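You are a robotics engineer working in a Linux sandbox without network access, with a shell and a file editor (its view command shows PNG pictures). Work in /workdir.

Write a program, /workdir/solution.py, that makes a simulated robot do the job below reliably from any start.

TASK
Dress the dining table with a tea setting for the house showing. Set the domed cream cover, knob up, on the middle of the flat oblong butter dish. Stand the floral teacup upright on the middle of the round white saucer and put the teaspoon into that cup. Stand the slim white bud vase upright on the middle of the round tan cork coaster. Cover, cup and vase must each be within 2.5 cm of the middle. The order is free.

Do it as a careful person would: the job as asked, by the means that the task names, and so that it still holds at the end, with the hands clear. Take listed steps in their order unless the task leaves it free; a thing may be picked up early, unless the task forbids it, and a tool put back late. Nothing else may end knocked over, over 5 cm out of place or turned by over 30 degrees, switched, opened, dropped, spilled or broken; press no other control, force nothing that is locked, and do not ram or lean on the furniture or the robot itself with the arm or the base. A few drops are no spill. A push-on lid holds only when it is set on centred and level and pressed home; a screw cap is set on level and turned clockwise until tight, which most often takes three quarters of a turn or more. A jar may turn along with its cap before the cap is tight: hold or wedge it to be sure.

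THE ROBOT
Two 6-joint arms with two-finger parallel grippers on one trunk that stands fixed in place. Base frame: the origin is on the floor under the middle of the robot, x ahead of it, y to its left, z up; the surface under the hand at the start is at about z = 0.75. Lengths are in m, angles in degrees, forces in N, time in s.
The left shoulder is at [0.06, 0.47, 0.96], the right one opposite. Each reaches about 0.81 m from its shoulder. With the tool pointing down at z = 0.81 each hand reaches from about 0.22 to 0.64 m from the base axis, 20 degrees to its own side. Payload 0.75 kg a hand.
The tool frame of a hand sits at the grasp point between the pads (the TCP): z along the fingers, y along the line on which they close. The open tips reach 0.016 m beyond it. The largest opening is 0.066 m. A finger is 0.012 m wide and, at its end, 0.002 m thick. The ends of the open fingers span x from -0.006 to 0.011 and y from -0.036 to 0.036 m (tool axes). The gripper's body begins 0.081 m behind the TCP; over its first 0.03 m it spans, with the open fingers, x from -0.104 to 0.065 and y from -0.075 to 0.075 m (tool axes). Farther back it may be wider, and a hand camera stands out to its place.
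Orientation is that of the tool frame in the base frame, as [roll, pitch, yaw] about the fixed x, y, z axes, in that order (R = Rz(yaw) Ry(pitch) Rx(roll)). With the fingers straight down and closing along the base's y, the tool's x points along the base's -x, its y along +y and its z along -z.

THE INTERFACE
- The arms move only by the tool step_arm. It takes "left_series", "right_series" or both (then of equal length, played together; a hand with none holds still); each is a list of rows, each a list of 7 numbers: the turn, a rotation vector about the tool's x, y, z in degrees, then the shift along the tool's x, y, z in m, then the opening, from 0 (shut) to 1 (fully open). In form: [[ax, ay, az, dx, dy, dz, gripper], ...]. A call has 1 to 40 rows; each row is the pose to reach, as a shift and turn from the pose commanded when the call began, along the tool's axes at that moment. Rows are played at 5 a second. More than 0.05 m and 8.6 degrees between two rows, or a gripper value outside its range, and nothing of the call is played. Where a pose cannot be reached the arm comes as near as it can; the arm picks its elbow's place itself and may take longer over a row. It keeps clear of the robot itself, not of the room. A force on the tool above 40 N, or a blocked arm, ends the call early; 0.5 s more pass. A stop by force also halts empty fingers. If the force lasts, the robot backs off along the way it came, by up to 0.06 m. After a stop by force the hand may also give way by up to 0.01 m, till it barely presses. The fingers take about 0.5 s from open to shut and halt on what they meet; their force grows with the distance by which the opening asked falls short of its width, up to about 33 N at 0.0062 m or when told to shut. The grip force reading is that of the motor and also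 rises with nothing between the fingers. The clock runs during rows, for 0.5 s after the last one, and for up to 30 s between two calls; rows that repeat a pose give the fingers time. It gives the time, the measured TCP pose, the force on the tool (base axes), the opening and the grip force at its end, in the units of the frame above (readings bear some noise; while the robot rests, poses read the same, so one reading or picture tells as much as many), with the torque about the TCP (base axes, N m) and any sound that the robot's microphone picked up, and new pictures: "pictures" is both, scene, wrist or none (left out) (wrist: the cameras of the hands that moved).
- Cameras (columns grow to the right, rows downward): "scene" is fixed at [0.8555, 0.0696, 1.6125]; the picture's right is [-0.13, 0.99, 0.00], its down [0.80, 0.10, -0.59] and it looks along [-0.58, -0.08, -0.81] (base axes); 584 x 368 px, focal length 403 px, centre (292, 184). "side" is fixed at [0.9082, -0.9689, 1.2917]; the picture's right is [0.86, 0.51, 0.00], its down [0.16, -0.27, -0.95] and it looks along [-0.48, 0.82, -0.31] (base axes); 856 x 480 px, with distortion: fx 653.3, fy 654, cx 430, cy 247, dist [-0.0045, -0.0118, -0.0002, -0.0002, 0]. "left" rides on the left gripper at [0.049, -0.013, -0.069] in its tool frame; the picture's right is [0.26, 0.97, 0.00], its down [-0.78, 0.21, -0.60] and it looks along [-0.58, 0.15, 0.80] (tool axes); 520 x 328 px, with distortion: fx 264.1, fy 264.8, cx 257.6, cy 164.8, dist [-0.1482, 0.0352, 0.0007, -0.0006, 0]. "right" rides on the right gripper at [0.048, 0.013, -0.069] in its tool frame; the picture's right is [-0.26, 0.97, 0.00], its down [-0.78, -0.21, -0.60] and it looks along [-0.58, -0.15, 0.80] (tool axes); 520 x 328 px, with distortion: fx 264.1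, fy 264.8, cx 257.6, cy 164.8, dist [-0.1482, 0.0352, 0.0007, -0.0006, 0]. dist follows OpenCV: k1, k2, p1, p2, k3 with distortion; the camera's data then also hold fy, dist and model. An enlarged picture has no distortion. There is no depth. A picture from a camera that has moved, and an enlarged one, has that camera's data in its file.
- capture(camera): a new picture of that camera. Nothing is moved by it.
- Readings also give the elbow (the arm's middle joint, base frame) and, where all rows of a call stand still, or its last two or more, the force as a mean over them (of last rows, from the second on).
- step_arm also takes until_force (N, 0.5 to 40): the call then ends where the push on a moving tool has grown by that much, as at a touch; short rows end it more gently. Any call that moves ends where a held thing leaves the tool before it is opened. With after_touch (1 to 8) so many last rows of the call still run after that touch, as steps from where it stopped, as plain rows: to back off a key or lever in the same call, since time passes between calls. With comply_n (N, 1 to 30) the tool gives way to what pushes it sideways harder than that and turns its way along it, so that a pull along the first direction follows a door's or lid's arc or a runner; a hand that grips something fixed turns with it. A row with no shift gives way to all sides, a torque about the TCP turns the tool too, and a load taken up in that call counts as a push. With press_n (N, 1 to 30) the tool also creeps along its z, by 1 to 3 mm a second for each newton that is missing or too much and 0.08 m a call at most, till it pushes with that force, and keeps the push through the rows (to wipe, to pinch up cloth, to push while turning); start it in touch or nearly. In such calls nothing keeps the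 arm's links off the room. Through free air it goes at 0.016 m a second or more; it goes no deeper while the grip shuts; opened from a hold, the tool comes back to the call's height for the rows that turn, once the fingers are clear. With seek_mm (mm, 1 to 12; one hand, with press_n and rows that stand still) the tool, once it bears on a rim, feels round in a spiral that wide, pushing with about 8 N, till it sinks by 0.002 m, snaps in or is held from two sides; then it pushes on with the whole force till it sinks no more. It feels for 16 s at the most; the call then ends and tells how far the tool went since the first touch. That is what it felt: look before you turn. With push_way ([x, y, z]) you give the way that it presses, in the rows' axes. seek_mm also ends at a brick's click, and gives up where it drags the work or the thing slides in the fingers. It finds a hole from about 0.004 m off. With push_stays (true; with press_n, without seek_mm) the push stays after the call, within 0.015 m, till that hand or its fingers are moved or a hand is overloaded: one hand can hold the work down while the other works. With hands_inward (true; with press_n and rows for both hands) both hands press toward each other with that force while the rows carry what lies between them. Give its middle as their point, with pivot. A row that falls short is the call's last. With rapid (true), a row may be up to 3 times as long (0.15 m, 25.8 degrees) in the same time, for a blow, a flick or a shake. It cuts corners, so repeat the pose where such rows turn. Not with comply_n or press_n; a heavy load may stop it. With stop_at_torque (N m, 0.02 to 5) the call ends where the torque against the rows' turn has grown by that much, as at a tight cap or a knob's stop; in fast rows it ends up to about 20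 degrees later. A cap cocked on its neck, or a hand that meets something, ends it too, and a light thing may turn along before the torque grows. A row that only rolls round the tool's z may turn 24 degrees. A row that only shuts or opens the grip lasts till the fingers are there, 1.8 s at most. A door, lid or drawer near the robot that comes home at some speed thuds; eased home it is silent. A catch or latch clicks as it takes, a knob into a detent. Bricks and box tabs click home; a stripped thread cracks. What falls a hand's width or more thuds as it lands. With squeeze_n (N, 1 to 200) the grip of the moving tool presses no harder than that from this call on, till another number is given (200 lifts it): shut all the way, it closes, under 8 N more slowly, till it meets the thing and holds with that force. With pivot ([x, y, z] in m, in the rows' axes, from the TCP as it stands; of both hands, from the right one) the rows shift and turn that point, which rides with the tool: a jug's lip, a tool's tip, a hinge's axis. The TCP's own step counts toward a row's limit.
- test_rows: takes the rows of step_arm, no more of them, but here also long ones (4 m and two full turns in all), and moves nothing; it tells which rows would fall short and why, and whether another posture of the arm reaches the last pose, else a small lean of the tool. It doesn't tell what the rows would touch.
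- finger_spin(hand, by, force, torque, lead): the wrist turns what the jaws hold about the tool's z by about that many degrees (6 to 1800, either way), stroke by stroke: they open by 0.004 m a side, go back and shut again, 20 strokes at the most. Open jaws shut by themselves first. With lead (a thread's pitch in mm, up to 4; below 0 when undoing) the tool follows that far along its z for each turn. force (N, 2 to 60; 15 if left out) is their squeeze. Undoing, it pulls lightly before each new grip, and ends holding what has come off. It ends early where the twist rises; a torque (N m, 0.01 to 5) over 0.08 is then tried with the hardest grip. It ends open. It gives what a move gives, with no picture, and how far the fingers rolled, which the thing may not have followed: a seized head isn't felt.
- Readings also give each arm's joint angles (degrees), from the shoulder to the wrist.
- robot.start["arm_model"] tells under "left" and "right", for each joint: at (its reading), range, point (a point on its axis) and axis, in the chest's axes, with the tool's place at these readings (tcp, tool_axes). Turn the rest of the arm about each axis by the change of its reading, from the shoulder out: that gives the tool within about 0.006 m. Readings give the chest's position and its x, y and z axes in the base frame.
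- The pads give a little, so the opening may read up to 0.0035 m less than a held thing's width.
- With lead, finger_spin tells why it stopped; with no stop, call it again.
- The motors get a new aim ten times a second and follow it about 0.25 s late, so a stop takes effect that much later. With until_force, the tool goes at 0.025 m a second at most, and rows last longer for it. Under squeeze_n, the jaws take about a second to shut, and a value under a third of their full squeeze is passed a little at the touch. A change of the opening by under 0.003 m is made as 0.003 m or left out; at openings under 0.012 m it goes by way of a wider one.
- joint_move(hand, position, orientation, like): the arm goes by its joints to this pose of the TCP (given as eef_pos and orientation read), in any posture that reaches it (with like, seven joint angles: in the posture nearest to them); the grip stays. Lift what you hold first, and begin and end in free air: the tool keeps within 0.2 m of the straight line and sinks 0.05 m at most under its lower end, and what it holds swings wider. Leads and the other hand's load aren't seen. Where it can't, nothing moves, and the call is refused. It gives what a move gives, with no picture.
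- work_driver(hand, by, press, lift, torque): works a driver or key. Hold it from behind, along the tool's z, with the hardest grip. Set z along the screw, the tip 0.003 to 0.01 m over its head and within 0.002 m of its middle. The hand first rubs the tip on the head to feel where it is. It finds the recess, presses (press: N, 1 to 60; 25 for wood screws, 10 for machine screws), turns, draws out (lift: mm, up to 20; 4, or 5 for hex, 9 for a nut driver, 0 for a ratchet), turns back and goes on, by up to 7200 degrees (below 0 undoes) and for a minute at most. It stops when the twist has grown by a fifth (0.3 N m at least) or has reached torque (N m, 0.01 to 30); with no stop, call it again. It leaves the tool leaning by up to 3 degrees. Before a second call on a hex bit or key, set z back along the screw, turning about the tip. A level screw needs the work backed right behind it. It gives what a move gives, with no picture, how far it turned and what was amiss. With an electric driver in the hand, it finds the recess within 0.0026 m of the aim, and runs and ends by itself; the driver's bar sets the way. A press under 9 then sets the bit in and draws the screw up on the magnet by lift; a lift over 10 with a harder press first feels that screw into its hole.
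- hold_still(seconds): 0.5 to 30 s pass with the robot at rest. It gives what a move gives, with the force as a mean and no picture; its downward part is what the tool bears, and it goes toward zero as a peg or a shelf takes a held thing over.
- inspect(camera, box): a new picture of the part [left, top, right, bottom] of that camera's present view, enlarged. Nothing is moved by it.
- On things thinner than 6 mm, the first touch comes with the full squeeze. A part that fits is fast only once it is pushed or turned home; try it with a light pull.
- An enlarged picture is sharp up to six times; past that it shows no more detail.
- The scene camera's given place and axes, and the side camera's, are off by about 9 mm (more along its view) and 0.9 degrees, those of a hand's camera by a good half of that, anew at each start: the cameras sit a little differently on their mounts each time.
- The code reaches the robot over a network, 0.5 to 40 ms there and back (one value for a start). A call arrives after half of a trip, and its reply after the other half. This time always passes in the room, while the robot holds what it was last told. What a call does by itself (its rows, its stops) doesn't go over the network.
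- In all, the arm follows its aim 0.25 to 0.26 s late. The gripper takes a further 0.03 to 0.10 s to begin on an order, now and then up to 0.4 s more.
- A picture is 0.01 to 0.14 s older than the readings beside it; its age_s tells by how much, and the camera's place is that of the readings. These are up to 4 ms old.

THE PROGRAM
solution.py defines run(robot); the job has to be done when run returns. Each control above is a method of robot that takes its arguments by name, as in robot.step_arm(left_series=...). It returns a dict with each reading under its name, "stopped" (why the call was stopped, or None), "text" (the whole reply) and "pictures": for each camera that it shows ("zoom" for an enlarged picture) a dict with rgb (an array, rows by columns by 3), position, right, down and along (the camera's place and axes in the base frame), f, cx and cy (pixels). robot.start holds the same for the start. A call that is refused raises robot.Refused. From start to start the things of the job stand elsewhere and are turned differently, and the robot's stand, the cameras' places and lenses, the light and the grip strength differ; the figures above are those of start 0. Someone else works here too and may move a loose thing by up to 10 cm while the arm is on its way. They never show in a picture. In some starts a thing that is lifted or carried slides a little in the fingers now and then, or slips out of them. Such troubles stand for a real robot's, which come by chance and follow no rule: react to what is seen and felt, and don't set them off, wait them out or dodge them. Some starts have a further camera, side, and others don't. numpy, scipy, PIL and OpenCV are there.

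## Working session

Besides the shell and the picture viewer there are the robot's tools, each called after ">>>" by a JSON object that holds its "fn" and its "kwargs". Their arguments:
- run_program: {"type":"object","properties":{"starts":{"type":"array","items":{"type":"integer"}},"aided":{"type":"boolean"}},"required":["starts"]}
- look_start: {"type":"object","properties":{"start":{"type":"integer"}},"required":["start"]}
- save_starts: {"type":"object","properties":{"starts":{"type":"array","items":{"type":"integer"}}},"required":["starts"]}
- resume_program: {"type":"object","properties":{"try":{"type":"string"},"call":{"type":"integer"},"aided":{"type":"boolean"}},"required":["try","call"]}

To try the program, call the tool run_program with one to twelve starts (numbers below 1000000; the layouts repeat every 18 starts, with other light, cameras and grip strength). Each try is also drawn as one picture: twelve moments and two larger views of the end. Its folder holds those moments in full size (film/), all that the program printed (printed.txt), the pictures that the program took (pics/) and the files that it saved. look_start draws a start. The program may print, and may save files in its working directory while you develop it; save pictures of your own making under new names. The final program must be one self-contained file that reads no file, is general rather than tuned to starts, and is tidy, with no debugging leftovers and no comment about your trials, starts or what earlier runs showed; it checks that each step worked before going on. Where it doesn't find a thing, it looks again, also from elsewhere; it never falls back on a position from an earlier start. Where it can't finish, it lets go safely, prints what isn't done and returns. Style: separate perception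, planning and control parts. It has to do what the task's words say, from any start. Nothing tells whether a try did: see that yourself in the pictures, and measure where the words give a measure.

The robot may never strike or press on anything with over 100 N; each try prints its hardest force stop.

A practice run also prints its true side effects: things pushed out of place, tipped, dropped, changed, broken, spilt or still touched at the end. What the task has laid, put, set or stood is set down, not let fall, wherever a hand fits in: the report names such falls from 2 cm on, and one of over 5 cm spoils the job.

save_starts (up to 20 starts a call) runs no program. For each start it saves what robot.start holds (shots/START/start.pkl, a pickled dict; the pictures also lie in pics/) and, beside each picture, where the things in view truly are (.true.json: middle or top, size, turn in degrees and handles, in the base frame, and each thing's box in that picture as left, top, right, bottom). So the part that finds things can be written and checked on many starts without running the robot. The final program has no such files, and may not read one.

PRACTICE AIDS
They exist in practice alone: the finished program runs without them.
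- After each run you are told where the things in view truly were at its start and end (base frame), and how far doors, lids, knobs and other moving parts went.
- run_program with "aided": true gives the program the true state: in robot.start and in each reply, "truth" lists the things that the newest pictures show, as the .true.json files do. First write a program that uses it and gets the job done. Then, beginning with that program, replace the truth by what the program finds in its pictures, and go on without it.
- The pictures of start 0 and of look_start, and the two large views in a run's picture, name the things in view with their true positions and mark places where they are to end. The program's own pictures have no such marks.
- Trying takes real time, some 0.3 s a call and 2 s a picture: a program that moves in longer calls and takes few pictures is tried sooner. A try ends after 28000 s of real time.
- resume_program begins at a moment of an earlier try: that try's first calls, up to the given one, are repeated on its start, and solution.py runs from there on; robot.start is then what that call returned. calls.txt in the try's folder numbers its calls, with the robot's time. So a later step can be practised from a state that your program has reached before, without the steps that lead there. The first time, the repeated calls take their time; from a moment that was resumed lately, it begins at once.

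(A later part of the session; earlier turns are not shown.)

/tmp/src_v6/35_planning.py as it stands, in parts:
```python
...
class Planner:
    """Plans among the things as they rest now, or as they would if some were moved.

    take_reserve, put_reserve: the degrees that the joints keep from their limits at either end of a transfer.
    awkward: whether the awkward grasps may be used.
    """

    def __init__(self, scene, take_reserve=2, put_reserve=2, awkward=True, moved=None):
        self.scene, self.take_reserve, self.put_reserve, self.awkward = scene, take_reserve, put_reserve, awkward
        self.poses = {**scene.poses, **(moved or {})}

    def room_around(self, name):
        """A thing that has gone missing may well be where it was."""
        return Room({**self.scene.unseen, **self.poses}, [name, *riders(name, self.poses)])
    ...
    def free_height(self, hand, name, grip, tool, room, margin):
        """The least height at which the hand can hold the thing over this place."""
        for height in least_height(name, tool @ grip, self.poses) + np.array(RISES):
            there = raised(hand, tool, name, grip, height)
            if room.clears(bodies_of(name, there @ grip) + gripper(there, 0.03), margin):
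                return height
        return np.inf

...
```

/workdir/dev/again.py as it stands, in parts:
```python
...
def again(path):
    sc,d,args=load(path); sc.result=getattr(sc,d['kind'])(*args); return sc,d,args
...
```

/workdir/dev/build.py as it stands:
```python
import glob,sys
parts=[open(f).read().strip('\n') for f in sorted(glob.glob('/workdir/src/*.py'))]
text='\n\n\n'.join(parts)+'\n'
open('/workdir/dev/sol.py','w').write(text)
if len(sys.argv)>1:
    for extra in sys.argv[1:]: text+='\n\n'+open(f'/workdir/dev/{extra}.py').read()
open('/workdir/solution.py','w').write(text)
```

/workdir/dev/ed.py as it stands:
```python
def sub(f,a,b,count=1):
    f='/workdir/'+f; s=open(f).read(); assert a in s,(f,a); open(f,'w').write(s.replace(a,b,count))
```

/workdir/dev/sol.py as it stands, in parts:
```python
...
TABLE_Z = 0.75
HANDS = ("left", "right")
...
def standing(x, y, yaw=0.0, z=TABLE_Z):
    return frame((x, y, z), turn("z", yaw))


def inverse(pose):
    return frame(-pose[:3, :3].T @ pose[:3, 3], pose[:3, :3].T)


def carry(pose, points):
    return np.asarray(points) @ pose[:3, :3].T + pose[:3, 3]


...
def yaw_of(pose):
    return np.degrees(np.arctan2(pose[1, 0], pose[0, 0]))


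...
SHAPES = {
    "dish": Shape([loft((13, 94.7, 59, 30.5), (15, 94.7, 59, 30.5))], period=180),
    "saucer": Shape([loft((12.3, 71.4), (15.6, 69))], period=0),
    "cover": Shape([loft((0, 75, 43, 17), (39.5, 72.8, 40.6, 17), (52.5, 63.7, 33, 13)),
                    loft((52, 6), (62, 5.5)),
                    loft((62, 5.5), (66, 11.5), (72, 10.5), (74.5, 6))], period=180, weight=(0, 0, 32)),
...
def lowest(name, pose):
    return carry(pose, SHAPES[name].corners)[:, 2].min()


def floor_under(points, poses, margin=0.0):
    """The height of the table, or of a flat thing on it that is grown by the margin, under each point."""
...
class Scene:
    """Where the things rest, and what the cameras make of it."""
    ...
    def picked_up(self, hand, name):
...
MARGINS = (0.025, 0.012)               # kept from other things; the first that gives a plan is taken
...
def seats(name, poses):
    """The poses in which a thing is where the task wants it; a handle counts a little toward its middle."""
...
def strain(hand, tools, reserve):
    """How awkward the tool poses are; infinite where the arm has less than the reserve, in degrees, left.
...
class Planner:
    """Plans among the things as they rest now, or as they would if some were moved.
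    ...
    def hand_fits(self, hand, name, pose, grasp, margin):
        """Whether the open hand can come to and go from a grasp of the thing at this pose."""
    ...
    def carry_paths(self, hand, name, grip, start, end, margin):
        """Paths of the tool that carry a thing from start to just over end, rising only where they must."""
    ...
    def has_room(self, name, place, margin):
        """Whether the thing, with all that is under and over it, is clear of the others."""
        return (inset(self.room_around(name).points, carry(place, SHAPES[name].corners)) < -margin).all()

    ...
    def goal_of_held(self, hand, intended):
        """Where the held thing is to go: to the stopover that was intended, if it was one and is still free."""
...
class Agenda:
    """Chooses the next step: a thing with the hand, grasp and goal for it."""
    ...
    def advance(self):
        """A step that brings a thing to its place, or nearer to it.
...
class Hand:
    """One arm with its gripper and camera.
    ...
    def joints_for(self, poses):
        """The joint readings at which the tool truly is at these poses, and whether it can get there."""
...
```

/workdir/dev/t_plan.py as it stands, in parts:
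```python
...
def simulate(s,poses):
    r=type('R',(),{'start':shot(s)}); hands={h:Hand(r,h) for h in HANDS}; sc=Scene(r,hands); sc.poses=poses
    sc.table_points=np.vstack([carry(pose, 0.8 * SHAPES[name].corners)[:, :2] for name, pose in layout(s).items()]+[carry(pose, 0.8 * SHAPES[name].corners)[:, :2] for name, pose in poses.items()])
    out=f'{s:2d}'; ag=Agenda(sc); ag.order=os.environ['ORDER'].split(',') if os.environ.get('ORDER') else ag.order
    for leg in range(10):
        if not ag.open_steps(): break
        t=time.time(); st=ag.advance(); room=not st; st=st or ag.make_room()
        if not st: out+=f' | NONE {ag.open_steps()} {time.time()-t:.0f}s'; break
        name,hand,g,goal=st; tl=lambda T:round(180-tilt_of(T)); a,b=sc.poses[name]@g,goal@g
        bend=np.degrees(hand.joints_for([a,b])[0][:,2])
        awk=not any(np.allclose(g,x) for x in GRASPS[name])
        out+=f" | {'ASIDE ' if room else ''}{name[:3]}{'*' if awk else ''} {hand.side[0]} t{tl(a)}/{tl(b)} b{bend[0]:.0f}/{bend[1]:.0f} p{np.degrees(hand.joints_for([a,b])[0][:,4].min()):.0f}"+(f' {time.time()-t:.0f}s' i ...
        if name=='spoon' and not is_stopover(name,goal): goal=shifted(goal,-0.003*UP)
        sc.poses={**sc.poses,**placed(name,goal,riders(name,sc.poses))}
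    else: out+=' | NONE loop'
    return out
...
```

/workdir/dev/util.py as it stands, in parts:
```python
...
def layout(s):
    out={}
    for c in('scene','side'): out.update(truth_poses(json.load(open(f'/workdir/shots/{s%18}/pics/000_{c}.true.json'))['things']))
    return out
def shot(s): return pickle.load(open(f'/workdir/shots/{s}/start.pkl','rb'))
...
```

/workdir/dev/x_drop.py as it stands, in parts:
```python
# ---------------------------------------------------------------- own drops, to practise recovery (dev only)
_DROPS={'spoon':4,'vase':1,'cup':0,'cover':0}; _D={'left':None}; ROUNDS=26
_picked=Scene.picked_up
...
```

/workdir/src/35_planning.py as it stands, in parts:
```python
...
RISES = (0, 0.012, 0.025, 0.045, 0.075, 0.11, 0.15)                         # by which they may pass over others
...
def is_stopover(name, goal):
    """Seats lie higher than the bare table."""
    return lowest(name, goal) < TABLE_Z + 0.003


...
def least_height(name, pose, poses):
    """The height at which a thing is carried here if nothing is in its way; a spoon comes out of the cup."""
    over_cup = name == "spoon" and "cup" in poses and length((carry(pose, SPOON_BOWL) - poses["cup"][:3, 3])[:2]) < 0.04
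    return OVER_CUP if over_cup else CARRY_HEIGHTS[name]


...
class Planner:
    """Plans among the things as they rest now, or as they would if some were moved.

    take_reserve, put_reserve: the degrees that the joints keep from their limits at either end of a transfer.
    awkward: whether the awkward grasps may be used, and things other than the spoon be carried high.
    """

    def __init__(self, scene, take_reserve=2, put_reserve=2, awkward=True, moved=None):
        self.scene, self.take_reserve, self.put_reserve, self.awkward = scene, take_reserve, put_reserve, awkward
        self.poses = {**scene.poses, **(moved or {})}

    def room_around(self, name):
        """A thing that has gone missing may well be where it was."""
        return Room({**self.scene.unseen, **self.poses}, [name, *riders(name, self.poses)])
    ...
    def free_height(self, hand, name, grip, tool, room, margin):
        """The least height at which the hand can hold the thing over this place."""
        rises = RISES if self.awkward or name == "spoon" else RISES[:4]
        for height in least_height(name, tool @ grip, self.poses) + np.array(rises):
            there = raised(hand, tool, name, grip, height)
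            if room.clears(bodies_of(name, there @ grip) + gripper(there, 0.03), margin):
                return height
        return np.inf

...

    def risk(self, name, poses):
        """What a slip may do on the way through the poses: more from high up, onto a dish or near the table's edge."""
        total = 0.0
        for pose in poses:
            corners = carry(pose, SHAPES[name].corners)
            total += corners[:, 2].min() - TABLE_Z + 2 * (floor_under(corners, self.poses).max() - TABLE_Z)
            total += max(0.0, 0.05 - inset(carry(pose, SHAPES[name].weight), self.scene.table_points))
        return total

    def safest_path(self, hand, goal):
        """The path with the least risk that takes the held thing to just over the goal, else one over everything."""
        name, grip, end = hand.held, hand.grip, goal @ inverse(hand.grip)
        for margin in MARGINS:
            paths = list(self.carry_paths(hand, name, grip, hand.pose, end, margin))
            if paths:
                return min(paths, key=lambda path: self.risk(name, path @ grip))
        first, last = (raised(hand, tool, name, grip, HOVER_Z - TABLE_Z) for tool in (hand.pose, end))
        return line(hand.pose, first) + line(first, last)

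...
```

```bash
cd /workdir && grep -n "plan \|safest\|SETBACK\|STOPPED" runs/021_start114/log.txt | cut -c1-220 | head -20; ls -d runs/*start{6,15,33,51,24,42,60,105,123} 2>/dev/null; cat /tmp/first.txt
```

```text
12:[7 9s] plan cover left goal [400.  25. 750.] tilt 30 q [-62.  36.  65.  35.  50. -82.] cpu 0.4
33:[22 62s] safest_path heights 3 3 3 3 4 4 5 5 5 5 5 6 7 8 10 10 10 10 10 8 cpu 0.5
34:[23 68s] STOPPED stopped in row 19 (left hand): the force on the tool passed its limit at 40 N (the readings are from after the stop); the commanded pose is now the measured one | time: 67.8 left_eef_pos: [0.5377, 0.0
35:[23 68s] SETBACK in bring the left arm stopped: stopped in row 19 (left hand): the force on the tool passed its limit at 40 N (the readings are from after the stop); the commanded pose is now the measured one
40:[26 70s] safest_path heights 3 3 3 4 4 4 4 4 4 4 4 2 cpu 0.4
60:[48 102s] plan cover right goal [584. -92. 756.] tilt 30 q [36. 30. 51. -5. 37. 10.] cpu 0.0
81:[70 134s] safest_path heights 3 3 3 4 4 4 4 4 4 4 4 4 4 4 3 3 cpu 0.5
101:[87 160s] plan cup left goal [400.   0. 750.] tilt 10 q [-48.  31.  53.  -9.  62. -29.] cpu 1.1
121:[105 187s] safest_path heights 3 3 3 3 3 3 3 3 3 3 3 cpu 0.2
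141:[127 218s] plan cup right goal [ 425. -140.  755.] tilt 10 q [ 49.  50.  86. -11.  46. -29.] cpu 0.1
162:[145 246s] safest_path heights 3 3 3 3 3 3 3 3 3 3 3 cpu 0.2
183:[163 268s] plan spoon right goal [ 425. -177.  809.] tilt 35 q [ 47.  31.  53. -21.  94. -37.] cpu 0.1
204:[187 303s] safest_path heights 2 2 2 4 5 6 6 8 9 9 9 cpu 0.3
225:[209 335s] plan vase right goal [ 465. -360.  756.] tilt 15 q [ 15.  68. 100.  -1.  41.   4.] cpu 0.0
245:[229 370s] safest_path heights 4 4 4 4 4 4 4 4 4 4 4 4 4 cpu 0.3
runs/011_start15
runs/015_start15
runs/017_start33
runs/018_start51
```

```bash
cd /workdir && sed -n 1,60p runs/021_start114/log.txt | cut -c1-330; ls runs/021_start114 | head -30
```

```text
[5 9s] find dish spots 45 -> [579. -79. 750.] 0.98 cpu 1.7
[5 9s] find saucer spots 45 -> [ 421. -126.  750.] 0.99 cpu 0.3
[5 9s] find cover spots 45 -> [610. 203. 750.] 0.99 cpu 1.8
[5 9s] find vase spots 45 -> [ 582. -223.  750.] 0.95 cpu 0.4
[6 9s] find cup spots 45 -> [428. 151. 750.] 0.84 cpu 2.5
[6 9s] find coaster spots 45 -> [ 455. -348.  750.] 0.95 cpu 0.4
[7 9s] find spoon spots 45 -> [ 285. -171.  750.] 0.75 cpu 22.1
[7 9s] LOOK 1 dis:98/97/96 sau:98/98/96 cov:99/97/91 vas:94/91/86 cup:84/88/78 coa:92/86/97 spo:69/-/75
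[7 9s]     left corr [-4.4  4.  -1.5 -0.4  1.6 -0.1] w 65.9
[7 9s]     right corr [-6.   6.9 -1.9 -0.   2.2  0.9] w 65.9
[7 9s]     err [-5.3  5.3  0. ] 
[7 9s] plan cover left goal [400.  25. 750.] tilt 30 q [-62.  36.  65.  35.  50. -82.] cpu 0.4
[10 46s] LOOK 2 dis:98/97 sau:98/90 cov:99/95 vas:93/- cup:92/- coa:93/66 spo:69/-
[10 46s]     left corr [ 0.3 -1.5 -0.   0.1  0.3 -0. ] w 51.8
[10 46s]     err [-5.  6.  0.] 
[12 51s] reach miss [ 0.8  0.   0.1  0.1 -0.1  0.1] cpu 0.0
[14 51s] LOOK 3 dis:98/99 sau:98/85 cov:99/97 vas:94/- cup:91/- coa:93/- spo:71/-
[14 51s]     left corr [-1.3  1.3  1.4 -0.  -0.3  0.2] w 51.8
[14 51s]     err [-5.2  5.9  0. ] 
[15 55s] reach miss [-0.1 -1.   0.1 -0.   0.3  0. ] cpu 0.0
[17 55s] LOOK 4 dis:98/- sau:98/- cov:99/96 vas:93/- cup:83/- coa:93/- spo:71/-
[17 55s]     left corr [ 0.1 -0.4  0.4  0.1 -0.2  0. ] w 51.8
[17 55s]     err [-5.4  5.9  0. ] 
[17 55s] reach miss [-0.4 -0.3 -0.3 -0.1  0.5  0.1] cpu 0.0
[18 58s] shut width 22.0 z 823.0 tips 55.2 sag [-0.1  0.5 -0.4 -0.7  0.2  0.1] cpu 0.0
[18 58s] pick_up ok cpu 3.1
[19 60s] MOVED cover [0.619, 0.186, 0.787] -> [0.613, 0.188, 0.789] yaw 90.0 90.0 tilt 1
[20 62s] MOVED cover [0.613, 0.188, 0.789] -> [0.619, 0.186, 0.806] yaw 90.0 90.0 tilt 1
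[20 62s] reach miss [ 0.1  0.2  6.2 -0.3 -0.7  0.2] cpu 0.0
[22 62s] LOOK 5 dis:98/99 sau:98/83 vas:93/- cup:86/- coa:93/- spo:70/- cov:99/95
[22 62s]     left corr [-0.  -0.6  0.8  0.3  0.2 -0.1] w 22.0 grip [-0.3 -1.7  0.3] [-0.4  0.9  0.3] tilt 0.7
[22 62s]     err [-5.2  6.   0. ] cov[ 0.  -1.4  0.7]t1
[22 62s] safest_path heights 3 3 3 3 4 4 5 5 5 5 5 6 7 8 10 10 10 10 10 8 cpu 0.5
[23 68s] STOPPED stopped in row 19 (left hand): the force on the tool passed its limit at 40 N (the readings are from after the stop); the commanded pose is now the measured one | time: 67.8 left_eef_pos: [0.5377, 0.0146, 0.867] left_orientation: [-179.2, 28.4, 155.6] left_ft_force: [-13.0, 13.9, -3.0] left_ft_torque: [0.35, 0.2
[23 68s] SETBACK in bring the left arm stopped: stopped in row 19 (left hand): the force on the tool passed its limit at 40 N (the readings are from after the stop); the commanded pose is now the measured one
[24 70s] shut width 22.0 z 866.5 tips 98.6 sag [0.  0.8 0.  0.  0.  0. ] cpu 0.0
[26 70s] LOOK 6 dis:98/97 sau:99/- vas:94/91 cup:83/- coa:93/- spo:71/- cov:91/92
[26 70s]     left corr [0.2 1.  0.2 0.1 0.2 0. ] w 22.0 grip [ 0.1  0.1 -0.1] [-0.   0.1  0.1] tilt 1.9
[26 70s]     err [-4.6  6.   0. ] cov[ 0.2 -0.9  1.8]t2
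[26 70s] safest_path heights 3 3 3 4 4 4 4 4 4 4 4 2 cpu 0.4
[29 76s] LOOK 7 dis:99/98 sau:90/92 vas:-/- cup:94/95 coa:-/- spo:-/- cov:94/86
[29 76s]     left corr [ 0.3  0.8 -2.3 -0.6 -0.1  0.2] w 22.0 grip [-0.1 -0.1 -0.2] [-0.1 -0.3 -0.5] tilt 1.3
[29 76s]     err [-5.2  5.9  0. ] cov[ 0.  -0.6 -0.1]t1
[32 81s] reach miss [-0.4  0.3 -0.4  0.1 -0.2  0.1] cpu 0.0
[34 81s] LOOK 8 dis:99/98 sau:91/89 vas:-/- cup:94/93 coa:-/- spo:-/- cov:95/91
[34 81s]     left corr [-0.1  0.1  0.3 -0.1  0.  -0. ] w 22.0 grip [0.1 0.  0.2] [0.1 0.2 0.3] tilt 0.2
[34 81s]     err [-5.5  5.9  0. ] 
[34 81s] bring ok cpu 2.4
[39 89s] reach miss [ 0.3  0.5  0.9  0.2  0.1 -0.1] cpu 0.0
[41 92s] open width 51.8 z 823.7 cpu 0.0
[43 92s] LOOK 9 dis:99/95 sau:92/93 vas:-/- cup:93/92 coa:-/- spo:-/- cov:96/92
[43 92s]     left corr [-0.4  0.1 -0.2  0.  -0.1 -0.3] w 51.8
[43 92s]     err [-5.3  5.2  0. ] 
[43 92s] set_down ok cpu 0.6
[43 92s] deliver ok cpu 5.8
[48 102s] LOOK 10 dis:97/97/96 sau:98/98/97 vas:93/80/86 cup:84/91/85 coa:91/81/98 spo:69/-/74 cov:93/77/92
[48 102s]     left corr [ 0.8 -0.   0.9 -0.2  0.1  0.3] w 65.9
[48 102s]     right corr [ 0.6 -1.1  0.1 -0.1  0.   0.1] w 65.9
[48 102s]     err [-5.1  5.5  0. ] 
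[48 102s] plan cover right goal [584. -92. 756.] tilt 30 q [36. 30. 51. -5. 37. 10.] cpu 0.0
calls.txt
film
film.png
log.txt
look01.jpg
look02.jpg
look03.jpg
look04.jpg
look05.jpg
look06.jpg
look07.jpg
look08.jpg
look09.jpg
look10.jpg
look11.jpg
look12.jpg
look13.jpg
look14.jpg
look15.jpg
look16.jpg
look17.jpg
look18.jpg
look19.jpg
look20.jpg
look21.jpg
look22.jpg
look23.jpg
look24.jpg
look25.jpg
look26.jpg
```

```bash
cd /workdir && cat dev/again.py; cat /tmp/first.txt
```

```text
"""Replay a recorded look or survey with the present code."""
from util import *
import sol,glob,re,os
np.set_printoptions(suppress=True,precision=1,linewidth=220)
MID={'cover':(0,0,.0372),'cup':(.0143,0,.033),'vase':(0,0,.075),'spoon':(0,0,.0068),'dish':(0,0,.0075),'saucer':(0,0,.0078),'coaster':(0,0,.003)}
def unpack(p): return {**p,'rgb':cv2.imdecode(p['png'],1)}
class Robot:
    def __init__(s,d,start): s.calls,s.start,s.made=d['calls'],start,0
    def capture(s,camera):
        for k,kw,p in s.calls:
            if k=='capture' and kw['camera']==camera: return {'pictures':{camera:unpack(p)}}
        raise KeyError(camera)
    def inspect(s,camera,box):
        box=np.array(box,float); zs=[(abs(np.array(kw['box'])-box).max(),p) for k,kw,p in s.calls if k=='inspect']
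        best=min(zs,key=lambda z:z[0],default=None)
        if best and best[0]<0.25*(box[3]-box[1]): return {'pictures':{'zoom':unpack(best[1])}}
        s.made+=1
        try: p=s.capture(camera)['pictures'][camera]
        except KeyError: return {'pictures':{'zoom':unpack(best[1])}}
        k=p['rgb'].shape[0]/(box[3]-box[1]); l,t,r,b=box.astype(int)
        return {'pictures':{'zoom':{**p,'rgb':cv2.resize(p['rgb'][t:b,l:r],None,fx=k,fy=k,interpolation=cv2.INTER_CUBIC),'f':p['f']*k,'cx':(p['cx']-l)*k,'cy':(p['cy']-t)*k}}}
def load(path):
    d=pickle.load(open(path,'rb')); st=pickle.loads(d['state']); r=Robot(d,st.pop('start'))
    hands={}
    for side,v in st.pop('hands').items():
        h=hands[side]=Hand.__new__(Hand); h.__dict__.update(v); h.robot,h.arm=r,Arm(r.start,side)
    r.start['pictures']={k:{**p,'rgb':np.zeros(p['rgb'],np.uint8)} for k,p in st.pop('lenses').items()}
    sc=Scene(r,hands)
    for k,(pose,prior,doubt) in st.pop('fixed').items(): sc.fixed[k]=Belief(prior,doubt); sc.fixed[k].pose=pose
    o,b=st.pop('overview'),st.pop('before_spoon'); sc.__dict__.update(st)
    if b is not None: sc.before_spoon=cv2.imdecode(b,1).astype(np.float32)
    if o:
        sc.overview=View(unpack(o[0]),Belief(o[1])); sc.overview.camera='scene'
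        if o[2]: sc.overview.change=sc.overview.contrast_with(sc.before_spoon)
    commit=sc.commit
    def c(views,poses): sc.views,sc.fitted=views,poses; commit(views,poses)
    sc.commit=c
    args=[hands[d['args'][0]]]+d['args'][1:] if d['args'] else []
    return sc,d,args
def again(path):
    sc,d,args=load(path); sc.result=getattr(sc,d['kind'])(*args); return sc,d,args
def errors(poses,truth):
    e={k:(carry(poses[k],MID[k])-truth[k]['centre'])*1e3 for k in poses if k in truth}
    g=np.median(list(e.values()),0)*[1,1,0]
    return {k:x-g for k,x in e.items()}
def report(sc,d):
    s=' '.join(f"{n[:3]}:"+'/'.join(('%d'%(e*100) if s>0.15 else '-') for s,e in [evidence(v,n,sc.fitted) for v in sc.views]) for n in sc.fitted)
    return s+' | '+' '.join(f"{k[:3]}{x} t{tilt_of(sc.fitted[k]):.0f}/{d['truth'][k].get('tilt',0)}" for k,x in errors(sc.fitted,d['truth']).items() if length(x)>3)
if __name__=='__main__':
    for p in sys.argv[1:]:
        t=time.process_time(); sc,d,args=again(p); print(p,d['kind'],d['args'][:2],'was',d['result'],'now',sc.result,report(sc,d),f'{time.process_time()-t:.1f}s')
    montage([draw(v,sc.fitted) for v in sc.views],2,'/tmp/again.png')
```

```bash
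cd /workdir/dev && export OMP_NUM_THREADS=1 && cat > /tmp/t.py <<'EOF'
import sys; sys.path.insert(0,'/workdir/dev')
from again import *
sc,d,args=again('/workdir/runs/021_start114/state05.pkl'); hand=args[0]
P=Planner(sc); name='cover'; grasp=inverse(hand.grip)
for yaw in range(0,180,30):
    goal=standing(0.4,0.025,yaw)
    print(yaw,'room',P.has_room(name,goal,0.005),'strain',strain(hand,(goal@grasp)[None],2),'fits',[P.hand_fits(hand,name,goal,grasp,m) for m in MARGINS],'paths',[len(list(P.carry_paths(hand,name,hand.grip,hand.pose,goal@grasp,m))) for m in MARGINS], np.degrees(hand.joints_for(goal@grasp)[0]))
for goal in seats(name,sc.poses):
    print('seat strain',strain(hand,(goal@grasp)[None],2),np.degrees(hand.joints_for(goal@grasp)[0]))
for yaw in range(0,180,30):
    g=P.goal_of_held(hand,standing(0.4,0.025,yaw)); print(yaw,g[:3,3]*1e3,yaw_of(g))
EOF
python3 /tmp/t.py; sed -n 20,26p ../runs/021_start114/calls.txt | cut -c1-200
```

```text
0 room True strain [6.2] fits [True, True] paths [5, 5] [-43.8  19.9  32.5 -27.2  84.7 110.7]
30 room False strain [0.9] fits [False, True] paths [5, 5] [-43.7  32.1  56.6 -31.8  60.6  91.2]
60 room False strain [0.8] fits [False, True] paths [5, 5] [-46.4  39.8  71.6 -30.8  39.3  64.6]
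90 room False strain [1.3] fits [True, True] paths [5, 5] [-51.7  43.2  78.2  -9.5  25.3  16.1]
120 room False strain [0.8] fits [True, True] paths [5, 5] [-57.5  42.   75.7  24.1  30.8 -45.1]
150 room True strain [0.8] fits [True, True] paths [5, 5] [-61.6  36.2  64.5  32.5  49.8 -79.9]
seat strain [inf] [-45.6   3.5  -0.5  -7.5  64.6  15.7]
seat strain [inf] [ -48.7    2.8   -0.5    6.2  119.1 -167. ]
0 [400.  25. 750.] 0.0
30 [425.  25. 750.] 150.0
60 [425.  25. 750.] 150.0
90 [425.  25. 750.] 150.0
120 [425.  25. 750.] 150.0
150 [400.  25. 750.] 150.0
20 61.8 s step_arm
21 61.8 s capture
22 61.9 s capture
23 67.8 s step_arm
24 69.7 s step_arm
25 69.7 s capture
26 69.8 s capture
```

```bash
cd /workdir && export OMP_NUM_THREADS=1 && cat > /tmp/e.py <<'EOF'
import sys; sys.path.insert(0,'/workdir/dev')
from ed import sub
f='src/35_planning.py'
sub(f,'''    awkward: whether the awkward grasps may be used, and things other than the spoon be carried high.
''','''    awkward: whether the awkward grasps may be used.
''')
sub(f,'''        rises = RISES if self.awkward or name == "spoon" else RISES[:4]
        for height in least_height(name, tool @ grip, self.poses) + np.array(rises):
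''','''        for height in least_height(name, tool @ grip, self.poses) + np.array(RISES):
''')
sub(f,'''    def risk(self, name, poses):
        """What a slip may do on the way through the poses: more from high up, onto a dish or near the table's edge."""
        total = 0.0
        for pose in poses:
''','''    def risk(self, hand, path):
        """A stretched arm may stop; a slip does more harm from high up, onto a dish or near the table's edge."""
        name, total = hand.held, 0.2 * np.maximum(np.radians(42) - hand.joints_for(path)[0][:, 2], 0).sum()
        for pose in path @ hand.grip:
''')
sub(f,'''        for margin in MARGINS:
            paths = list(self.carry_paths(hand, name, grip, hand.pose, end, margin))
            if paths:
                return min(paths, key=lambda path: self.risk(name, path @ grip))
''','''        options = [(weight * self.risk(hand, path), path) for margin, weight in zip(MARGINS, (1, 1.25))
                   for path in self.carry_paths(hand, name, grip, hand.pose, end, margin)]
        if options:
            return min(options, key=lambda option: option[0])[1]
''')
sub('dev/t_plan.py','''        if name=='spoon' and not is_stopover(name,goal): goal''','''        if os.environ.get('PATHS'):
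            keep=hand.joints,sc.poses; hand.joints=hand.joints_for(a)[0]; sc.picked_up(hand,name); path=Planner(sc).safest_path(hand,goal)
            out+=f" H{max(lowest(name,T@hand.grip)-TABLE_Z for T in path)*100:.0f} B{np.degrees(hand.joints_for(path)[0][:,2].min()):.0f}"; hand.held=None; hand.joints,sc.poses=keep
        if name=='spoon' and not is_stopover(name,goal): goal''')
EOF
python3 /tmp/e.py && python3 dev/build.py x_debug && (cd dev && PATHS=1 timeout 500 python3 t_plan.py plain 0 18 | sed -E 's/ t[0-9]+\/[0-9]+//g; s/ p[0-9]+//g'); cat /tmp/first.txt
```

```text
Traceback (most recent call last):
  File "/workdir/dev/t_plan.py", line 46, in <module>
    print(text,simulate(s,poses),flush=True)
               ~~~~~~~~^^^^^^^^^
  File "/workdir/dev/t_plan.py", line 18, in simulate
    keep=hand.joints,sc.poses; hand.joints=hand.joints_for(a)[0]; sc.picked_up(hand,name); path=Planner(sc).safest_path(hand,goal)
                                                                  ~~~~~~~~~~~~^^^^^^^^^^^
  File "/workdir/dev/sol.py", line 863, in picked_up
    self.before_spoon, self.overview.change = self.overview.image, None
                                              ^^^^^^^^^^^^^^^^^^^
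AttributeError: 'NoneType' object has no attribute 'image'
```

```bash
cd /workdir && export OMP_NUM_THREADS=1 && sed -i "s/keep=hand.joints,sc.poses; hand.joints/sc.overview=type('O',(),{'image':None})(); keep=hand.joints,sc.poses; hand.joints/" dev/t_plan.py && (cd dev && PATHS=1 timeout 500 python3 t_plan.py plain 0 18 | sed -E 's/ t[0-9]+\/[0-9]+//g; s/ p[0-9]+//g'); cat /tmp/first.txt
```

```text
  0 | cov l b80/39 H5 B39 | cup l b105/56 H4 B55 | spo l b43/54 H9 B36 | vas r b57/92 H4 B44
  1 | cov l b86/46 H5 B45 | cup l b111/54 H4 B53 | spo r b79/55 H9 B51 | vas r b58/101 H4 B55
  2 | cov l b66/58 via H3 B57 | cov r b42/53 H4 B41 | cup l b102/64 H4 B57 | spo r b94/69 H9 B58 | vas r b54/99 H4 B50
  3 | cov l b89/46 H4 B45 | cup l b107/56 H4 B55 | spo l b45/49 H9 B42 | vas r b71/101 H4 B59
  4 | cov l b92/43 H5 B42 | cup l b110/64 H4 B63 | spo r b53/43 H9 B32 | vas r b59/88 H4 B54
  5 | cov l b53/44 via H3 B43 | cov r b43/54 H4 B43 | cup l b98/70 H4 B56 | spo r b102/48 H9 B41 | vas r b63/113 H4 B59
  6 | cov l b46/72 via H5 B45 | cov r b50/49 H4 B48 | cup l b57/61 via H3 B56 | cup r b51/88 H4 B49 | spo r b114/51 H9 B45 | vas r b53/99 H4 B48
  7 | cov l b63/51 4s via H3 B50 | cov r b32/38 H4 B35 | cup l b95/52 H4 B49 | spo r b77/73 H9 B53 | vas r b60/100 H4 B56
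  8 | cov l b67/53 via H3 B51 | cov r b44/50 H4 B43 | cup l b114/53 H4 B52 | spo r b63/70 H9 B49 | vas r b60/107 H4 B56
  9 | cov l b32/32 H4 B32 | cup l b95/52 H6 B45 | spo r b105/55 H9 B49 | vas r b46/93 H4 B41
 10 | cov l b62/43 H4 B42 | cup l b83/52 H4 B49 | spo r b58/48 H9 B36 | vas r b55/110 H4 B52
 11 | cov l b92/44 H5 B44 | cup l b106/55 H4 B54 | spo r b69/56 H10 B53 | vas r b68/101 H4 B65
 12 | cov l b87/50 H4 B49 | cup l b120/85 H4 B81 | spo l b59/67 H9 B47 | vas r b40/92 H4 B36
 13 | cov l b69/37 H5 B37 | cup l b104/51 H4 B50 | spo r b110/47 H9 B43 | vas r b58/85 H4 B40
 14 | cov l b70/50 H5 B49 | cup l b96/52 H4 B51 | spo l b51/57 H9 B43 | vas r b46/100 H4 B41
 15 | cov l b77/40 via H10 B40 | cov r b84/41 H14 B41 | cup l b50/76 H4 B48 | spo l b43/66 H9 B42 | vas r b57/103 H4 B52
 16 | cov l b90/41 H5 B40 | cup l b124/55 H4 B53 | spo l b52/60 H10 B46 | vas r b68/96 H4 B54
 17 | cov l b65/40 H5 B40 | cup l b101/50 H4 B47 | spo r b68/55 H9 B52 | vas r b46/114 H4 B43
```

```bash
cd /workdir && export OMP_NUM_THREADS=1 && cat > /tmp/e.py <<'EOF'
import sys; sys.path.insert(0,'/workdir/dev')
from ed import sub
f='src/35_planning.py'
sub(f,'''    awkward: whether the awkward grasps may be used.
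''','''    awkward: whether the awkward grasps may be used, and things other than the spoon be carried high.
''')
sub(f,'''        for height in least_height(name, tool @ grip, self.poses) + np.array(RISES):
''','''        rises = RISES if self.awkward or name == "spoon" else RISES[:4]
        for height in least_height(name, tool @ grip, self.poses) + np.array(rises):
''')
EOF
grep -n "rises = " src/35_planning.py || python3 /tmp/e.py; python3 dev/build.py x_debug && (cd dev && PATHS=1 timeout 500 python3 t_plan.py plain 15 16); cat /tmp/first.txt; pgrep -f t_first | head
```

```text
 15 | cov l t50/50 b91/36 p22 23s H10 B35 | cup l t10/10 b50/76 p62 H4 B48 | spo l t0/45 b43/66 p69 H9 B42 | vas r t15/15 b57/103 p41 H4 B52
114 g[-11.1   9.9] ['spoon:6/y173'] missing [] 49s
120 g[-6.6  2. ] ['cup:2/y-71'] missing [] 26s
121 g[-5.8 -2. ] ['spoon:499/y-164'] missing [] 40s
132 g[-3.2  8.1] ['spoon:335/y-178'] missing [] 48s
end
```

```bash
cd /workdir/dev && export OMP_NUM_THREADS=1 && cat > /tmp/t.py <<'EOF'
import sys; sys.path.insert(0,'/workdir/dev')
from t_plan import *
s=15; poses=layout(s)
for k,p in poses.items(): print(k,p[:2,3],round(yaw_of(p)))
r=type('R',(),{'start':shot(s)}); hands={h:Hand(r,h) for h in HANDS}; sc=Scene(r,hands); sc.poses=poses
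sc.table_points=np.vstack([carry(pose, 0.8 * SHAPES[name].corners)[:, :2] for name, pose in layout(s).items()])
name,hand,g,goal=Agenda(sc).advance()
hand.joints=hand.joints_for(poses[name]@g)[0]; sc.picked_up(hand,name); P=Planner(sc)
for m in MARGINS:
    for path in P.carry_paths(hand,name,hand.grip,hand.pose,goal@g,m):
        print(m,round(P.risk(hand,path),2),' '.join('%d'%round((lowest(name,T@hand.grip)-TABLE_Z)*100) for T in path), np.degrees(hand.joints_for(path)[0][:,2].min()).round())
EOF
python3 /tmp/t.py; ls ../shots/15/pics ../shots/15 2>/dev/null | head
```

```text
cover [0.59 0.31] 90
cup [0.53 0.17] 0
spoon [ 0.38 -0.02] -23
vase [ 0.6  -0.28] 33
saucer [0.36 0.13] 98
coaster [ 0.42 -0.29] 165
dish [ 0.61 -0.01] 98
0.025 2.83 1 3 4 6 7 8 10 10 10 10 10 10 10 10 10 10 10 10 10 10 10 10 10 10 8 7 6 4 35.0
0.025 3.21 1 3 4 6 7 8 10 10 10 10 10 10 10 10 10 10 10 10 10 10 8 7 6 4 3 3 35.0
0.025 2.88 1 3 3 3 3 3 3 3 3 3 4 5 5 5 5 5 5 5 4 4 4 4 4 3 33.0
0.012 2.83 1 3 4 6 7 8 10 10 10 10 10 10 10 10 10 10 10 10 10 10 10 10 10 10 8 7 6 4 35.0
0.012 3.13 1 3 4 6 7 8 10 10 10 10 10 10 10 10 8 10 10 10 10 8 7 6 4 4 3 3 35.0
0.012 2.76 1 3 3 3 3 3 3 3 3 3 3 3 4 4 4 4 4 4 4 4 4 4 4 3 34.0
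../shots/15:
pics
start.pkl

../shots/15/pics:
000_left.json
000_left.png
000_left.true.json
000_right.json
000_right.png
```

```bash
cd /workdir && export OMP_NUM_THREADS=1 && cat > /tmp/e.py <<'EOF'
import sys; sys.path.insert(0,'/workdir/dev')
from ed import sub
f='src/35_planning.py'
sub(f,'''            total += corners[:, 2].min() - TABLE_Z + 2 * (floor_under(corners, self.poses).max() - TABLE_Z)
''','''            height = corners[:, 2].min() - TABLE_Z
            total += height + 2 * max(0.0, height - 0.05) + 2 * (floor_under(corners, self.poses).max() - TABLE_Z)
''')
EOF
python3 /tmp/e.py; python3 dev/build.py x_debug && (cd dev && PATHS=1 timeout 560 python3 t_plan.py plain 0 18 | sed -E 's/ t[0-9]+\/[0-9]+//g; s/ p[0-9]+//g; s/ b[0-9]+\/[0-9]+//g')
```

```text
  0 | cov l H5 B39 | cup l H4 B55 | spo l H9 B36 | vas r H4 B44
  1 | cov l H5 B45 | cup l H4 B53 | spo r H9 B51 | vas r H4 B55
  2 | cov l via H3 B57 | cov r H4 B41 | cup l H4 B57 | spo r H9 B58 | vas r H4 B50
  3 | cov l H4 B45 | cup l H4 B55 | spo l H9 B42 | vas r H4 B59
  4 | cov l H5 B42 | cup l H4 B63 | spo r H9 B32 | vas r H4 B54
  5 | cov l via H3 B43 | cov r H4 B43 | cup l H4 B56 | spo r H9 B41 | vas r H4 B59
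  6 | cov l via H5 B45 | cov r H4 B48 | cup l via H3 B56 | cup r H4 B49 | spo r H9 B45 | vas r H4 B48
  7 | cov l via H3 B50 | cov r H4 B35 | cup l H4 B49 | spo r H9 B53 | vas r H4 B56
  8 | cov l via H3 B51 | cov r H4 B43 | cup l H4 B52 | spo r H9 B33 | vas r H4 B56
  9 | cov l H4 B32 | cup l H4 B51 | spo r H9 B49 | vas r H4 B41
 10 | cov l H4 B42 | cup l H4 B49 | spo r H9 B32 | vas r H4 B52
 11 | cov l H5 B44 | cup l H4 B54 | spo r H9 B53 | vas r H4 B65
 12 | cov l H4 B49 | cup l H4 B81 | spo l H9 B47 | vas r H4 B36
 13 | cov l H5 B37 | cup l H4 B50 | spo r H9 B43 | vas r H4 B40
 14 | cov l H5 B49 | cup l H4 B51 | spo l H9 B43 | vas r H4 B41
 15 | cov l 23s H5 B33 | cup l H4 B48 | spo l H9 B42 | vas r H4 B52
 16 | cov l H5 B40 | cup l H4 B53 | spo l H10 B46 | vas r H4 B54
 17 | cov l H5 B40 | cup l H4 B47 | spo r H9 B52 | vas r H4 B43
```

```bash
cd /workdir && export OMP_NUM_THREADS=1 && sed -i 's/name, total = hand.held, 0.2 \* np.maximum/name, total = hand.held, 0.6 * np.maximum/' src/35_planning.py && python3 dev/build.py x_debug && (cd dev && (PATHS=1 timeout 560 python3 t_plan.py plain 0 11 > /tmp/a.txt & PATHS=1 timeout 560 python3 t_plan.py plain 11 18 > /tmp/b.txt; wait; cat /tmp/a.txt /tmp/b.txt) | sed -E 's/ t[0-9]+\/[0-9]+//g; s/ p[0-9]+//g; s/ b[0-9]+\/[0-9]+//g')
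```

```text
  0 | cov l H5 B39 | cup l H4 B55 | spo l H9 B36 | vas r H4 B44
  1 | cov l H5 B45 | cup l H4 B53 | spo r H9 B51 | vas r H4 B55
  2 | cov l via H3 B57 | cov r H4 B41 | cup l H4 B57 | spo r H9 B58 | vas r H4 B50
  3 | cov l H4 B45 | cup l H4 B55 | spo l H9 B42 | vas r H4 B59
  4 | cov l H5 B42 | cup l H4 B63 | spo r H9 B38 | vas r H4 B54
  5 | cov l via H3 B43 | cov r H4 B43 | cup l H4 B56 | spo r H9 B41 | vas r H4 B59
  6 | cov l via H5 B45 | cov r H4 B48 | cup l via H3 B56 | cup r H4 B49 | spo r H9 B45 | vas r H4 B48
  7 | cov l via H3 B50 | cov r H4 B35 | cup l H4 B49 | spo r H9 B53 | vas r H4 B56
  8 | cov l via H3 B51 | cov r H4 B43 | cup l H4 B52 | spo r H9 B49 | vas r H4 B56
  9 | cov l H4 B32 | cup l H4 B51 | spo r H9 B49 | vas r H4 B41
 10 | cov l H4 B42 | cup l H4 B49 | spo r H9 B36 | vas r H4 B52
 11 | cov l H5 B44 | cup l H4 B54 | spo r H9 B53 | vas r H4 B65
 12 | cov l H4 B49 | cup l H4 B81 | spo l H9 B47 | vas r H4 B36
 13 | cov l H5 B37 | cup l H4 B50 | spo r H9 B43 | vas r H4 B40
 14 | cov l H5 B49 | cup l H4 B51 | spo l H9 B43 | vas r H4 B41
 15 | cov l 22s H5 B33 | cup l H4 B48 | spo l H9 B42 | vas r H4 B52
 16 | cov l H5 B40 | cup l H4 B53 | spo l H10 B46 | vas r H4 B54
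 17 | cov l H5 B40 | cup l H4 B47 | spo r H9 B52 | vas r H4 B43
```

```bash
cd /workdir && sed -i "s/_DROPS={'spoon':4,'vase':1,'cup':0,'cover':0}/_DROPS={'spoon':3,'vase':1,'cup':0,'cover':0}/" dev/x_drop.py && python3 dev/build.py x_debug x_drop
```

```text
(no output)
```

>>> {"fn": "run_program", "kwargs": {"starts": [15,6,8,10,3,12], "aided": true}}

```text
start 15: the program ran to its end; ended at 498 s after 267 calls; force stops 0; side effects: none; picture: runs/022_start15/film.png
truly, at the start (base frame, m): butter dish lid middle [0.592, 0.312, 0.787], turned 90.0 degrees; butter dish top [0.609, -0.013, 0.756], turned 98.0 degrees; floral teacup middle [0.545, 0.172, 0.783], turned 0.0 degrees; saucer top [0.359, 0.133, 0.755], turned 98.0 degrees; teaspoon middle [0.384, -0.019, 0.757], turned -23.0 degrees; bud vase middle [0.596, -0.276, 0.825], turned 33.0 degrees; coaster top [0.424, -0.291, 0.756], turned 165.0 degrees; gold-rimmed saucer middle [0.359, 0.133, 0.759], turned 98.0 degrees; coaster middle [0.424, -0.291, 0.753], turned 165.0 degrees; butter dish middle [0.609, -0.013, 0.758], turned 98.0 degrees
truly, at the end (base frame, m): butter dish lid middle [0.613, -0.013, 0.794], turned 97.0 degrees; floral teacup middle [0.368, 0.132, 0.788], turned -2.0 degrees; saucer top [0.359, 0.133, 0.755], turned 98.0 degrees; teaspoon middle [0.348, 0.052, 0.757], turned -20.0 degrees; bud vase middle [0.347, -0.021, 0.825], turned -87.0 degrees; coaster top [0.424, -0.291, 0.756], turned 165.0 degrees; gold-rimmed saucer middle [0.359, 0.133, 0.759], turned 98.0 degrees; coaster middle [0.424, -0.291, 0.753], turned 165.0 degrees; butter dish middle [0.609, -0.013, 0.758], turned 98.0 degrees
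own drop of the spoon
the spoon has slipped from the fingers
own drop of the spoon
the spoon has slipped from the fingers
own drop of the vase
the vase has slipped from the fingers
the left arm stopped: stopped in row 14 (left hand): the held thing left the tool; the commanded pose is now the measured one
the vase has slipped from the fingers
the left hand does not get where it is sent
the left arm refused a move: row 1 steps farther than a row can; nothing moved
the left arm refused a move: row 1 steps farther than a row can; nothing moved
the left arm refused a move: row 1 steps farther than a row can; nothing moved
the left arm refused a move: row 1 steps farther than a row can; nothing moved
the left arm refused a move: row 1 steps farther than a row can; nothing moved
the left arm refused a move: row 1 steps farther than a row can; nothing moved
the left arm refused a move: row 1 steps farther than a row can; nothing moved
the left arm refused a move: row 1 steps farther than a row can; nothing moved
the left arm refused a move: row 1 steps farther than a row can; nothing moved
the left arm refused a move: row 1 steps farther than a row can; nothing moved
the left arm refused a move: row 1 steps farther than a row can; nothing moved
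the left arm refused a move: row 1 steps farther than a row can; nothing moved
the left arm refused a move: row 1 steps farther than a row can; nothing moved
the left arm refused a move: row 1 steps farther than a row can; nothing moved
the left arm refused a move: row 1 steps farther than a row can; nothing moved
the left arm refused a move: row 1 steps farther than a row can; nothing moved
the left arm refused a move: row 1 steps farther than a row can; nothing moved
the left arm refused a move: row 1 steps farther than a row can; nothing moved
the left arm refused a move: row 1 steps farther than a row can; nothing moved
done: set the cover on the butter dish
done: stand the cup on the saucer
NOT done: put the spoon into the cup
NOT done: stand the vase on the coaster
end: cover 4 cup 5 spoon 82 vase 281
looks 47 cpu 158

start 6: the program ran to its end; ended at 1067 s after 559 calls; force stops 0; side effects: none; picture: runs/022_start6/film.png
truly, at the start (base frame, m): butter dish lid middle [0.619, 0.186, 0.787], turned 90.0 degrees; butter dish top [0.59, -0.097, 0.756], turned 90.0 degrees; floral teacup middle [0.45, 0.132, 0.783], turned 0.0 degrees; saucer top [0.432, -0.145, 0.755], turned -170.0 degrees; teaspoon middle [0.291, -0.179, 0.757], turned 96.0 degrees; bud vase middle [0.594, -0.241, 0.825], turned -5.0 degrees; coaster top [0.47, -0.366, 0.756], turned -157.0 degrees; gold-rimmed saucer middle [0.432, -0.145, 0.759], turned -170.0 degrees; coaster middle [0.47, -0.366, 0.753], turned -157.0 degrees; butter dish middle [0.59, -0.097, 0.758], turned 90.0 degrees
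truly, at the end (base frame, m): butter dish lid middle [0.595, -0.097, 0.794], turned -89.0 degrees; floral teacup middle [0.446, -0.133, 0.788], turned 30.0 degrees; saucer top [0.435, -0.139, 0.755], turned 179.0 degrees; teaspoon middle [0.463, -0.146, 0.81], turned 167.0 degrees; bud vase middle [0.468, -0.367, 0.831], turned 66.0 degrees; coaster top [0.47, -0.366, 0.756], turned -157.0 degrees; coaster middle [0.47, -0.366, 0.753], turned -157.0 degrees
own drop of the spoon
the spoon has slipped from the fingers
own drop of the spoon
the spoon has slipped from the fingers
own drop of the spoon
the spoon has slipped from the fingers
own drop of the vase
the vase has slipped from the fingers
the table has changed on the way to the spoon
done: set the cover on the butter dish
done: stand the cup on the saucer
done: put the spoon into the cup
done: stand the vase on the coaster
end: cover 4 cup 2 spoon 21 vase 2
looks 97 cpu 457

start 8: the program ran to its end; ended at 613 s after 337 calls; force stops 0; side effects: none; picture: runs/022_start8/film.png
truly, at the start (base frame, m): butter dish lid middle [0.511, 0.257, 0.787], turned 90.0 degrees; butter dish top [0.582, -0.093, 0.756], turned 87.0 degrees; floral teacup middle [0.301, 0.218, 0.783], turned 0.0 degrees; saucer top [0.366, -0.019, 0.755], turned 4.0 degrees; teaspoon middle [0.388, -0.15, 0.757], turned -172.0 degrees; bud vase middle [0.592, -0.29, 0.825], turned 162.0 degrees; coaster top [0.413, -0.302, 0.756], turned 163.0 degrees; gold-rimmed saucer middle [0.366, -0.019, 0.759], turned 4.0 degrees; coaster middle [0.413, -0.302, 0.753], turned 163.0 degrees; butter dish middle [0.582, -0.093, 0.758], turned 87.0 degrees
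truly, at the end (base frame, m): butter dish lid middle [0.587, -0.092, 0.794], turned 87.0 degrees; butter dish top [0.582, -0.093, 0.756], turned 87.0 degrees; floral teacup middle [0.377, -0.017, 0.788], turned 7.0 degrees; saucer top [0.366, -0.019, 0.755], turned 4.0 degrees; teaspoon middle [0.39, 0.001, 0.813], turned -143.0 degrees; bud vase middle [0.41, -0.302, 0.831], turned 146.0 degrees; coaster top [0.413, -0.302, 0.756], turned 163.0 degrees; coaster middle [0.413, -0.302, 0.753], turned 163.0 degrees
the table has changed on the way to the cover
own drop of the spoon
the spoon has slipped from the fingers
own drop of the spoon
the spoon has slipped from the fingers
own drop of the spoon
the spoon has slipped from the fingers
own drop of the vase
the vase has slipped from the fingers
done: set the cover on the butter dish
done: stand the cup on the saucer
done: put the spoon into the cup
done: stand the vase on the coaster
end: cover 5 cup 3 spoon 22 vase 3
looks 71 cpu 179

start 10: the program ran to its end; ended at 587 s after 303 calls; force stops 0; side effects: none; picture: runs/022_start10/film.png
truly, at the start (base frame, m): butter dish lid middle [0.634, 0.251, 0.787], turned 90.0 degrees; butter dish top [0.59, 0.041, 0.756], turned 90.0 degrees; floral teacup middle [0.457, 0.249, 0.783], turned 0.0 degrees; saucer top [0.366, 0.062, 0.755], turned 147.0 degrees; teaspoon middle [0.348, -0.109, 0.757], turned -148.0 degrees; bud vase middle [0.588, -0.134, 0.825], turned -85.0 degrees; coaster top [0.404, -0.251, 0.756], turned -140.0 degrees; coaster middle [0.404, -0.251, 0.753], turned -140.0 degrees; gold-rimmed saucer middle [0.366, 0.062, 0.759], turned 147.0 degrees; butter dish middle [0.59, 0.041, 0.758], turned 90.0 degrees
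truly, at the end (base frame, m): butter dish lid middle [0.592, 0.04, 0.794], turned 90.0 degrees; floral teacup middle [0.374, 0.061, 0.788], turned 6.0 degrees; saucer top [0.36, 0.06, 0.755], turned 156.0 degrees; teaspoon middle [0.35, 0.088, 0.81], turned -67.0 degrees; bud vase middle [0.401, -0.252, 0.831], turned -175.0 degrees; coaster top [0.404, -0.251, 0.756], turned -140.0 degrees; coaster middle [0.404, -0.251, 0.753], turned -140.0 degrees
own drop of the spoon
the spoon has slipped from the fingers
own drop of the spoon
the spoon has slipped from the fingers
own drop of the spoon
the spoon has slipped from the fingers
own drop of the vase
the vase has slipped from the fingers
done: set the cover on the butter dish
done: stand the cup on the saucer
done: put the spoon into the cup
done: stand the vase on the coaster
end: cover 2 cup 1 spoon 36 vase 3
looks 60 cpu 188

start 3: the program ran to its end; ended at 1140 s after 468 calls; force stops 0; side effects: none; picture: runs/022_start3/film.png
truly, at the start (base frame, m): butter dish lid middle [0.529, 0.281, 0.787], turned 90.0 degrees; butter dish top [0.54, 0.031, 0.756], turned 90.0 degrees; floral teacup middle [0.329, 0.23, 0.783], turned 0.0 degrees; saucer top [0.378, 0.059, 0.755], turned -3.0 degrees; teaspoon middle [0.37, -0.049, 0.757], turned 0.0 degrees; bud vase middle [0.472, -0.234, 0.825], turned -177.0 degrees; coaster top [0.27, -0.177, 0.756], turned 97.0 degrees; coaster middle [0.27, -0.177, 0.753], turned 97.0 degrees; gold-rimmed saucer middle [0.378, 0.059, 0.759], turned -3.0 degrees; butter dish middle [0.54, 0.031, 0.758], turned 90.0 degrees
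truly, at the end (base frame, m): butter dish lid middle [0.543, 0.03, 0.794], turned 90.0 degrees; floral teacup middle [0.388, 0.052, 0.788], turned -33.0 degrees; saucer top [0.378, 0.059, 0.755], turned -3.0 degrees; teaspoon middle [0.231, 0.035, 0.752], turned 5.0 degrees; bud vase middle [0.271, -0.177, 0.831], turned -121.0 degrees; coaster top [0.27, -0.177, 0.756], turned 97.0 degrees; coaster middle [0.27, -0.177, 0.753], turned 97.0 degrees
the table has changed on the way to the cup
own drop of the spoon
the spoon has slipped from the fingers
own drop of the vase
the vase has slipped from the fingers
done: set the cover on the butter dish
done: stand the cup on the saucer
NOT done: put the spoon into the cup
done: stand the vase on the coaster
end: cover 3 cup 2 spoon 158 vase 1
looks 58 cpu 896

start 12: the program ran to its end; ended at 523 s after 264 calls; force stops 0; side effects: none; picture: runs/022_start12/film.png
truly, at the start (base frame, m): butter dish lid middle [0.54, 0.31, 0.787], turned 90.0 degrees; butter dish top [0.582, 0.119, 0.756], turned 83.0 degrees; floral teacup middle [0.331, 0.404, 0.783], turned 0.0 degrees; saucer top [0.39, 0.156, 0.755], turned 0.0 degrees; teaspoon middle [0.331, 0.035, 0.757], turned -179.0 degrees; bud vase middle [0.565, -0.044, 0.825], turned -167.0 degrees; coaster top [0.362, -0.072, 0.756], turned 150.0 degrees; coaster middle [0.362, -0.072, 0.753], turned 150.0 degrees; gold-rimmed saucer middle [0.39, 0.156, 0.759], turned 0.0 degrees; butter dish middle [0.582, 0.119, 0.758], turned 83.0 degrees
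truly, at the end (base frame, m): butter dish lid middle [0.584, 0.119, 0.794], turned 83.0 degrees; floral teacup middle [0.399, 0.155, 0.788], turned 0.0 degrees; saucer top [0.39, 0.156, 0.755], turned 0.0 degrees; teaspoon middle [0.413, 0.143, 0.811], turned 165.0 degrees; bud vase middle [0.361, -0.074, 0.831], turned -32.0 degrees; coaster top [0.362, -0.072, 0.756], turned 150.0 degrees
own drop of the spoon
the spoon has slipped from the fingers
own drop of the spoon
the spoon has slipped from the fingers
own drop of the spoon
the spoon has slipped from the fingers
own drop of the vase
the vase has slipped from the fingers
done: set the cover on the butter dish
done: stand the cup on the saucer
done: put the spoon into the cup
done: stand the vase on the coaster
end: cover 2 cup 5 spoon 18 vase 2
looks 52 cpu 185
```

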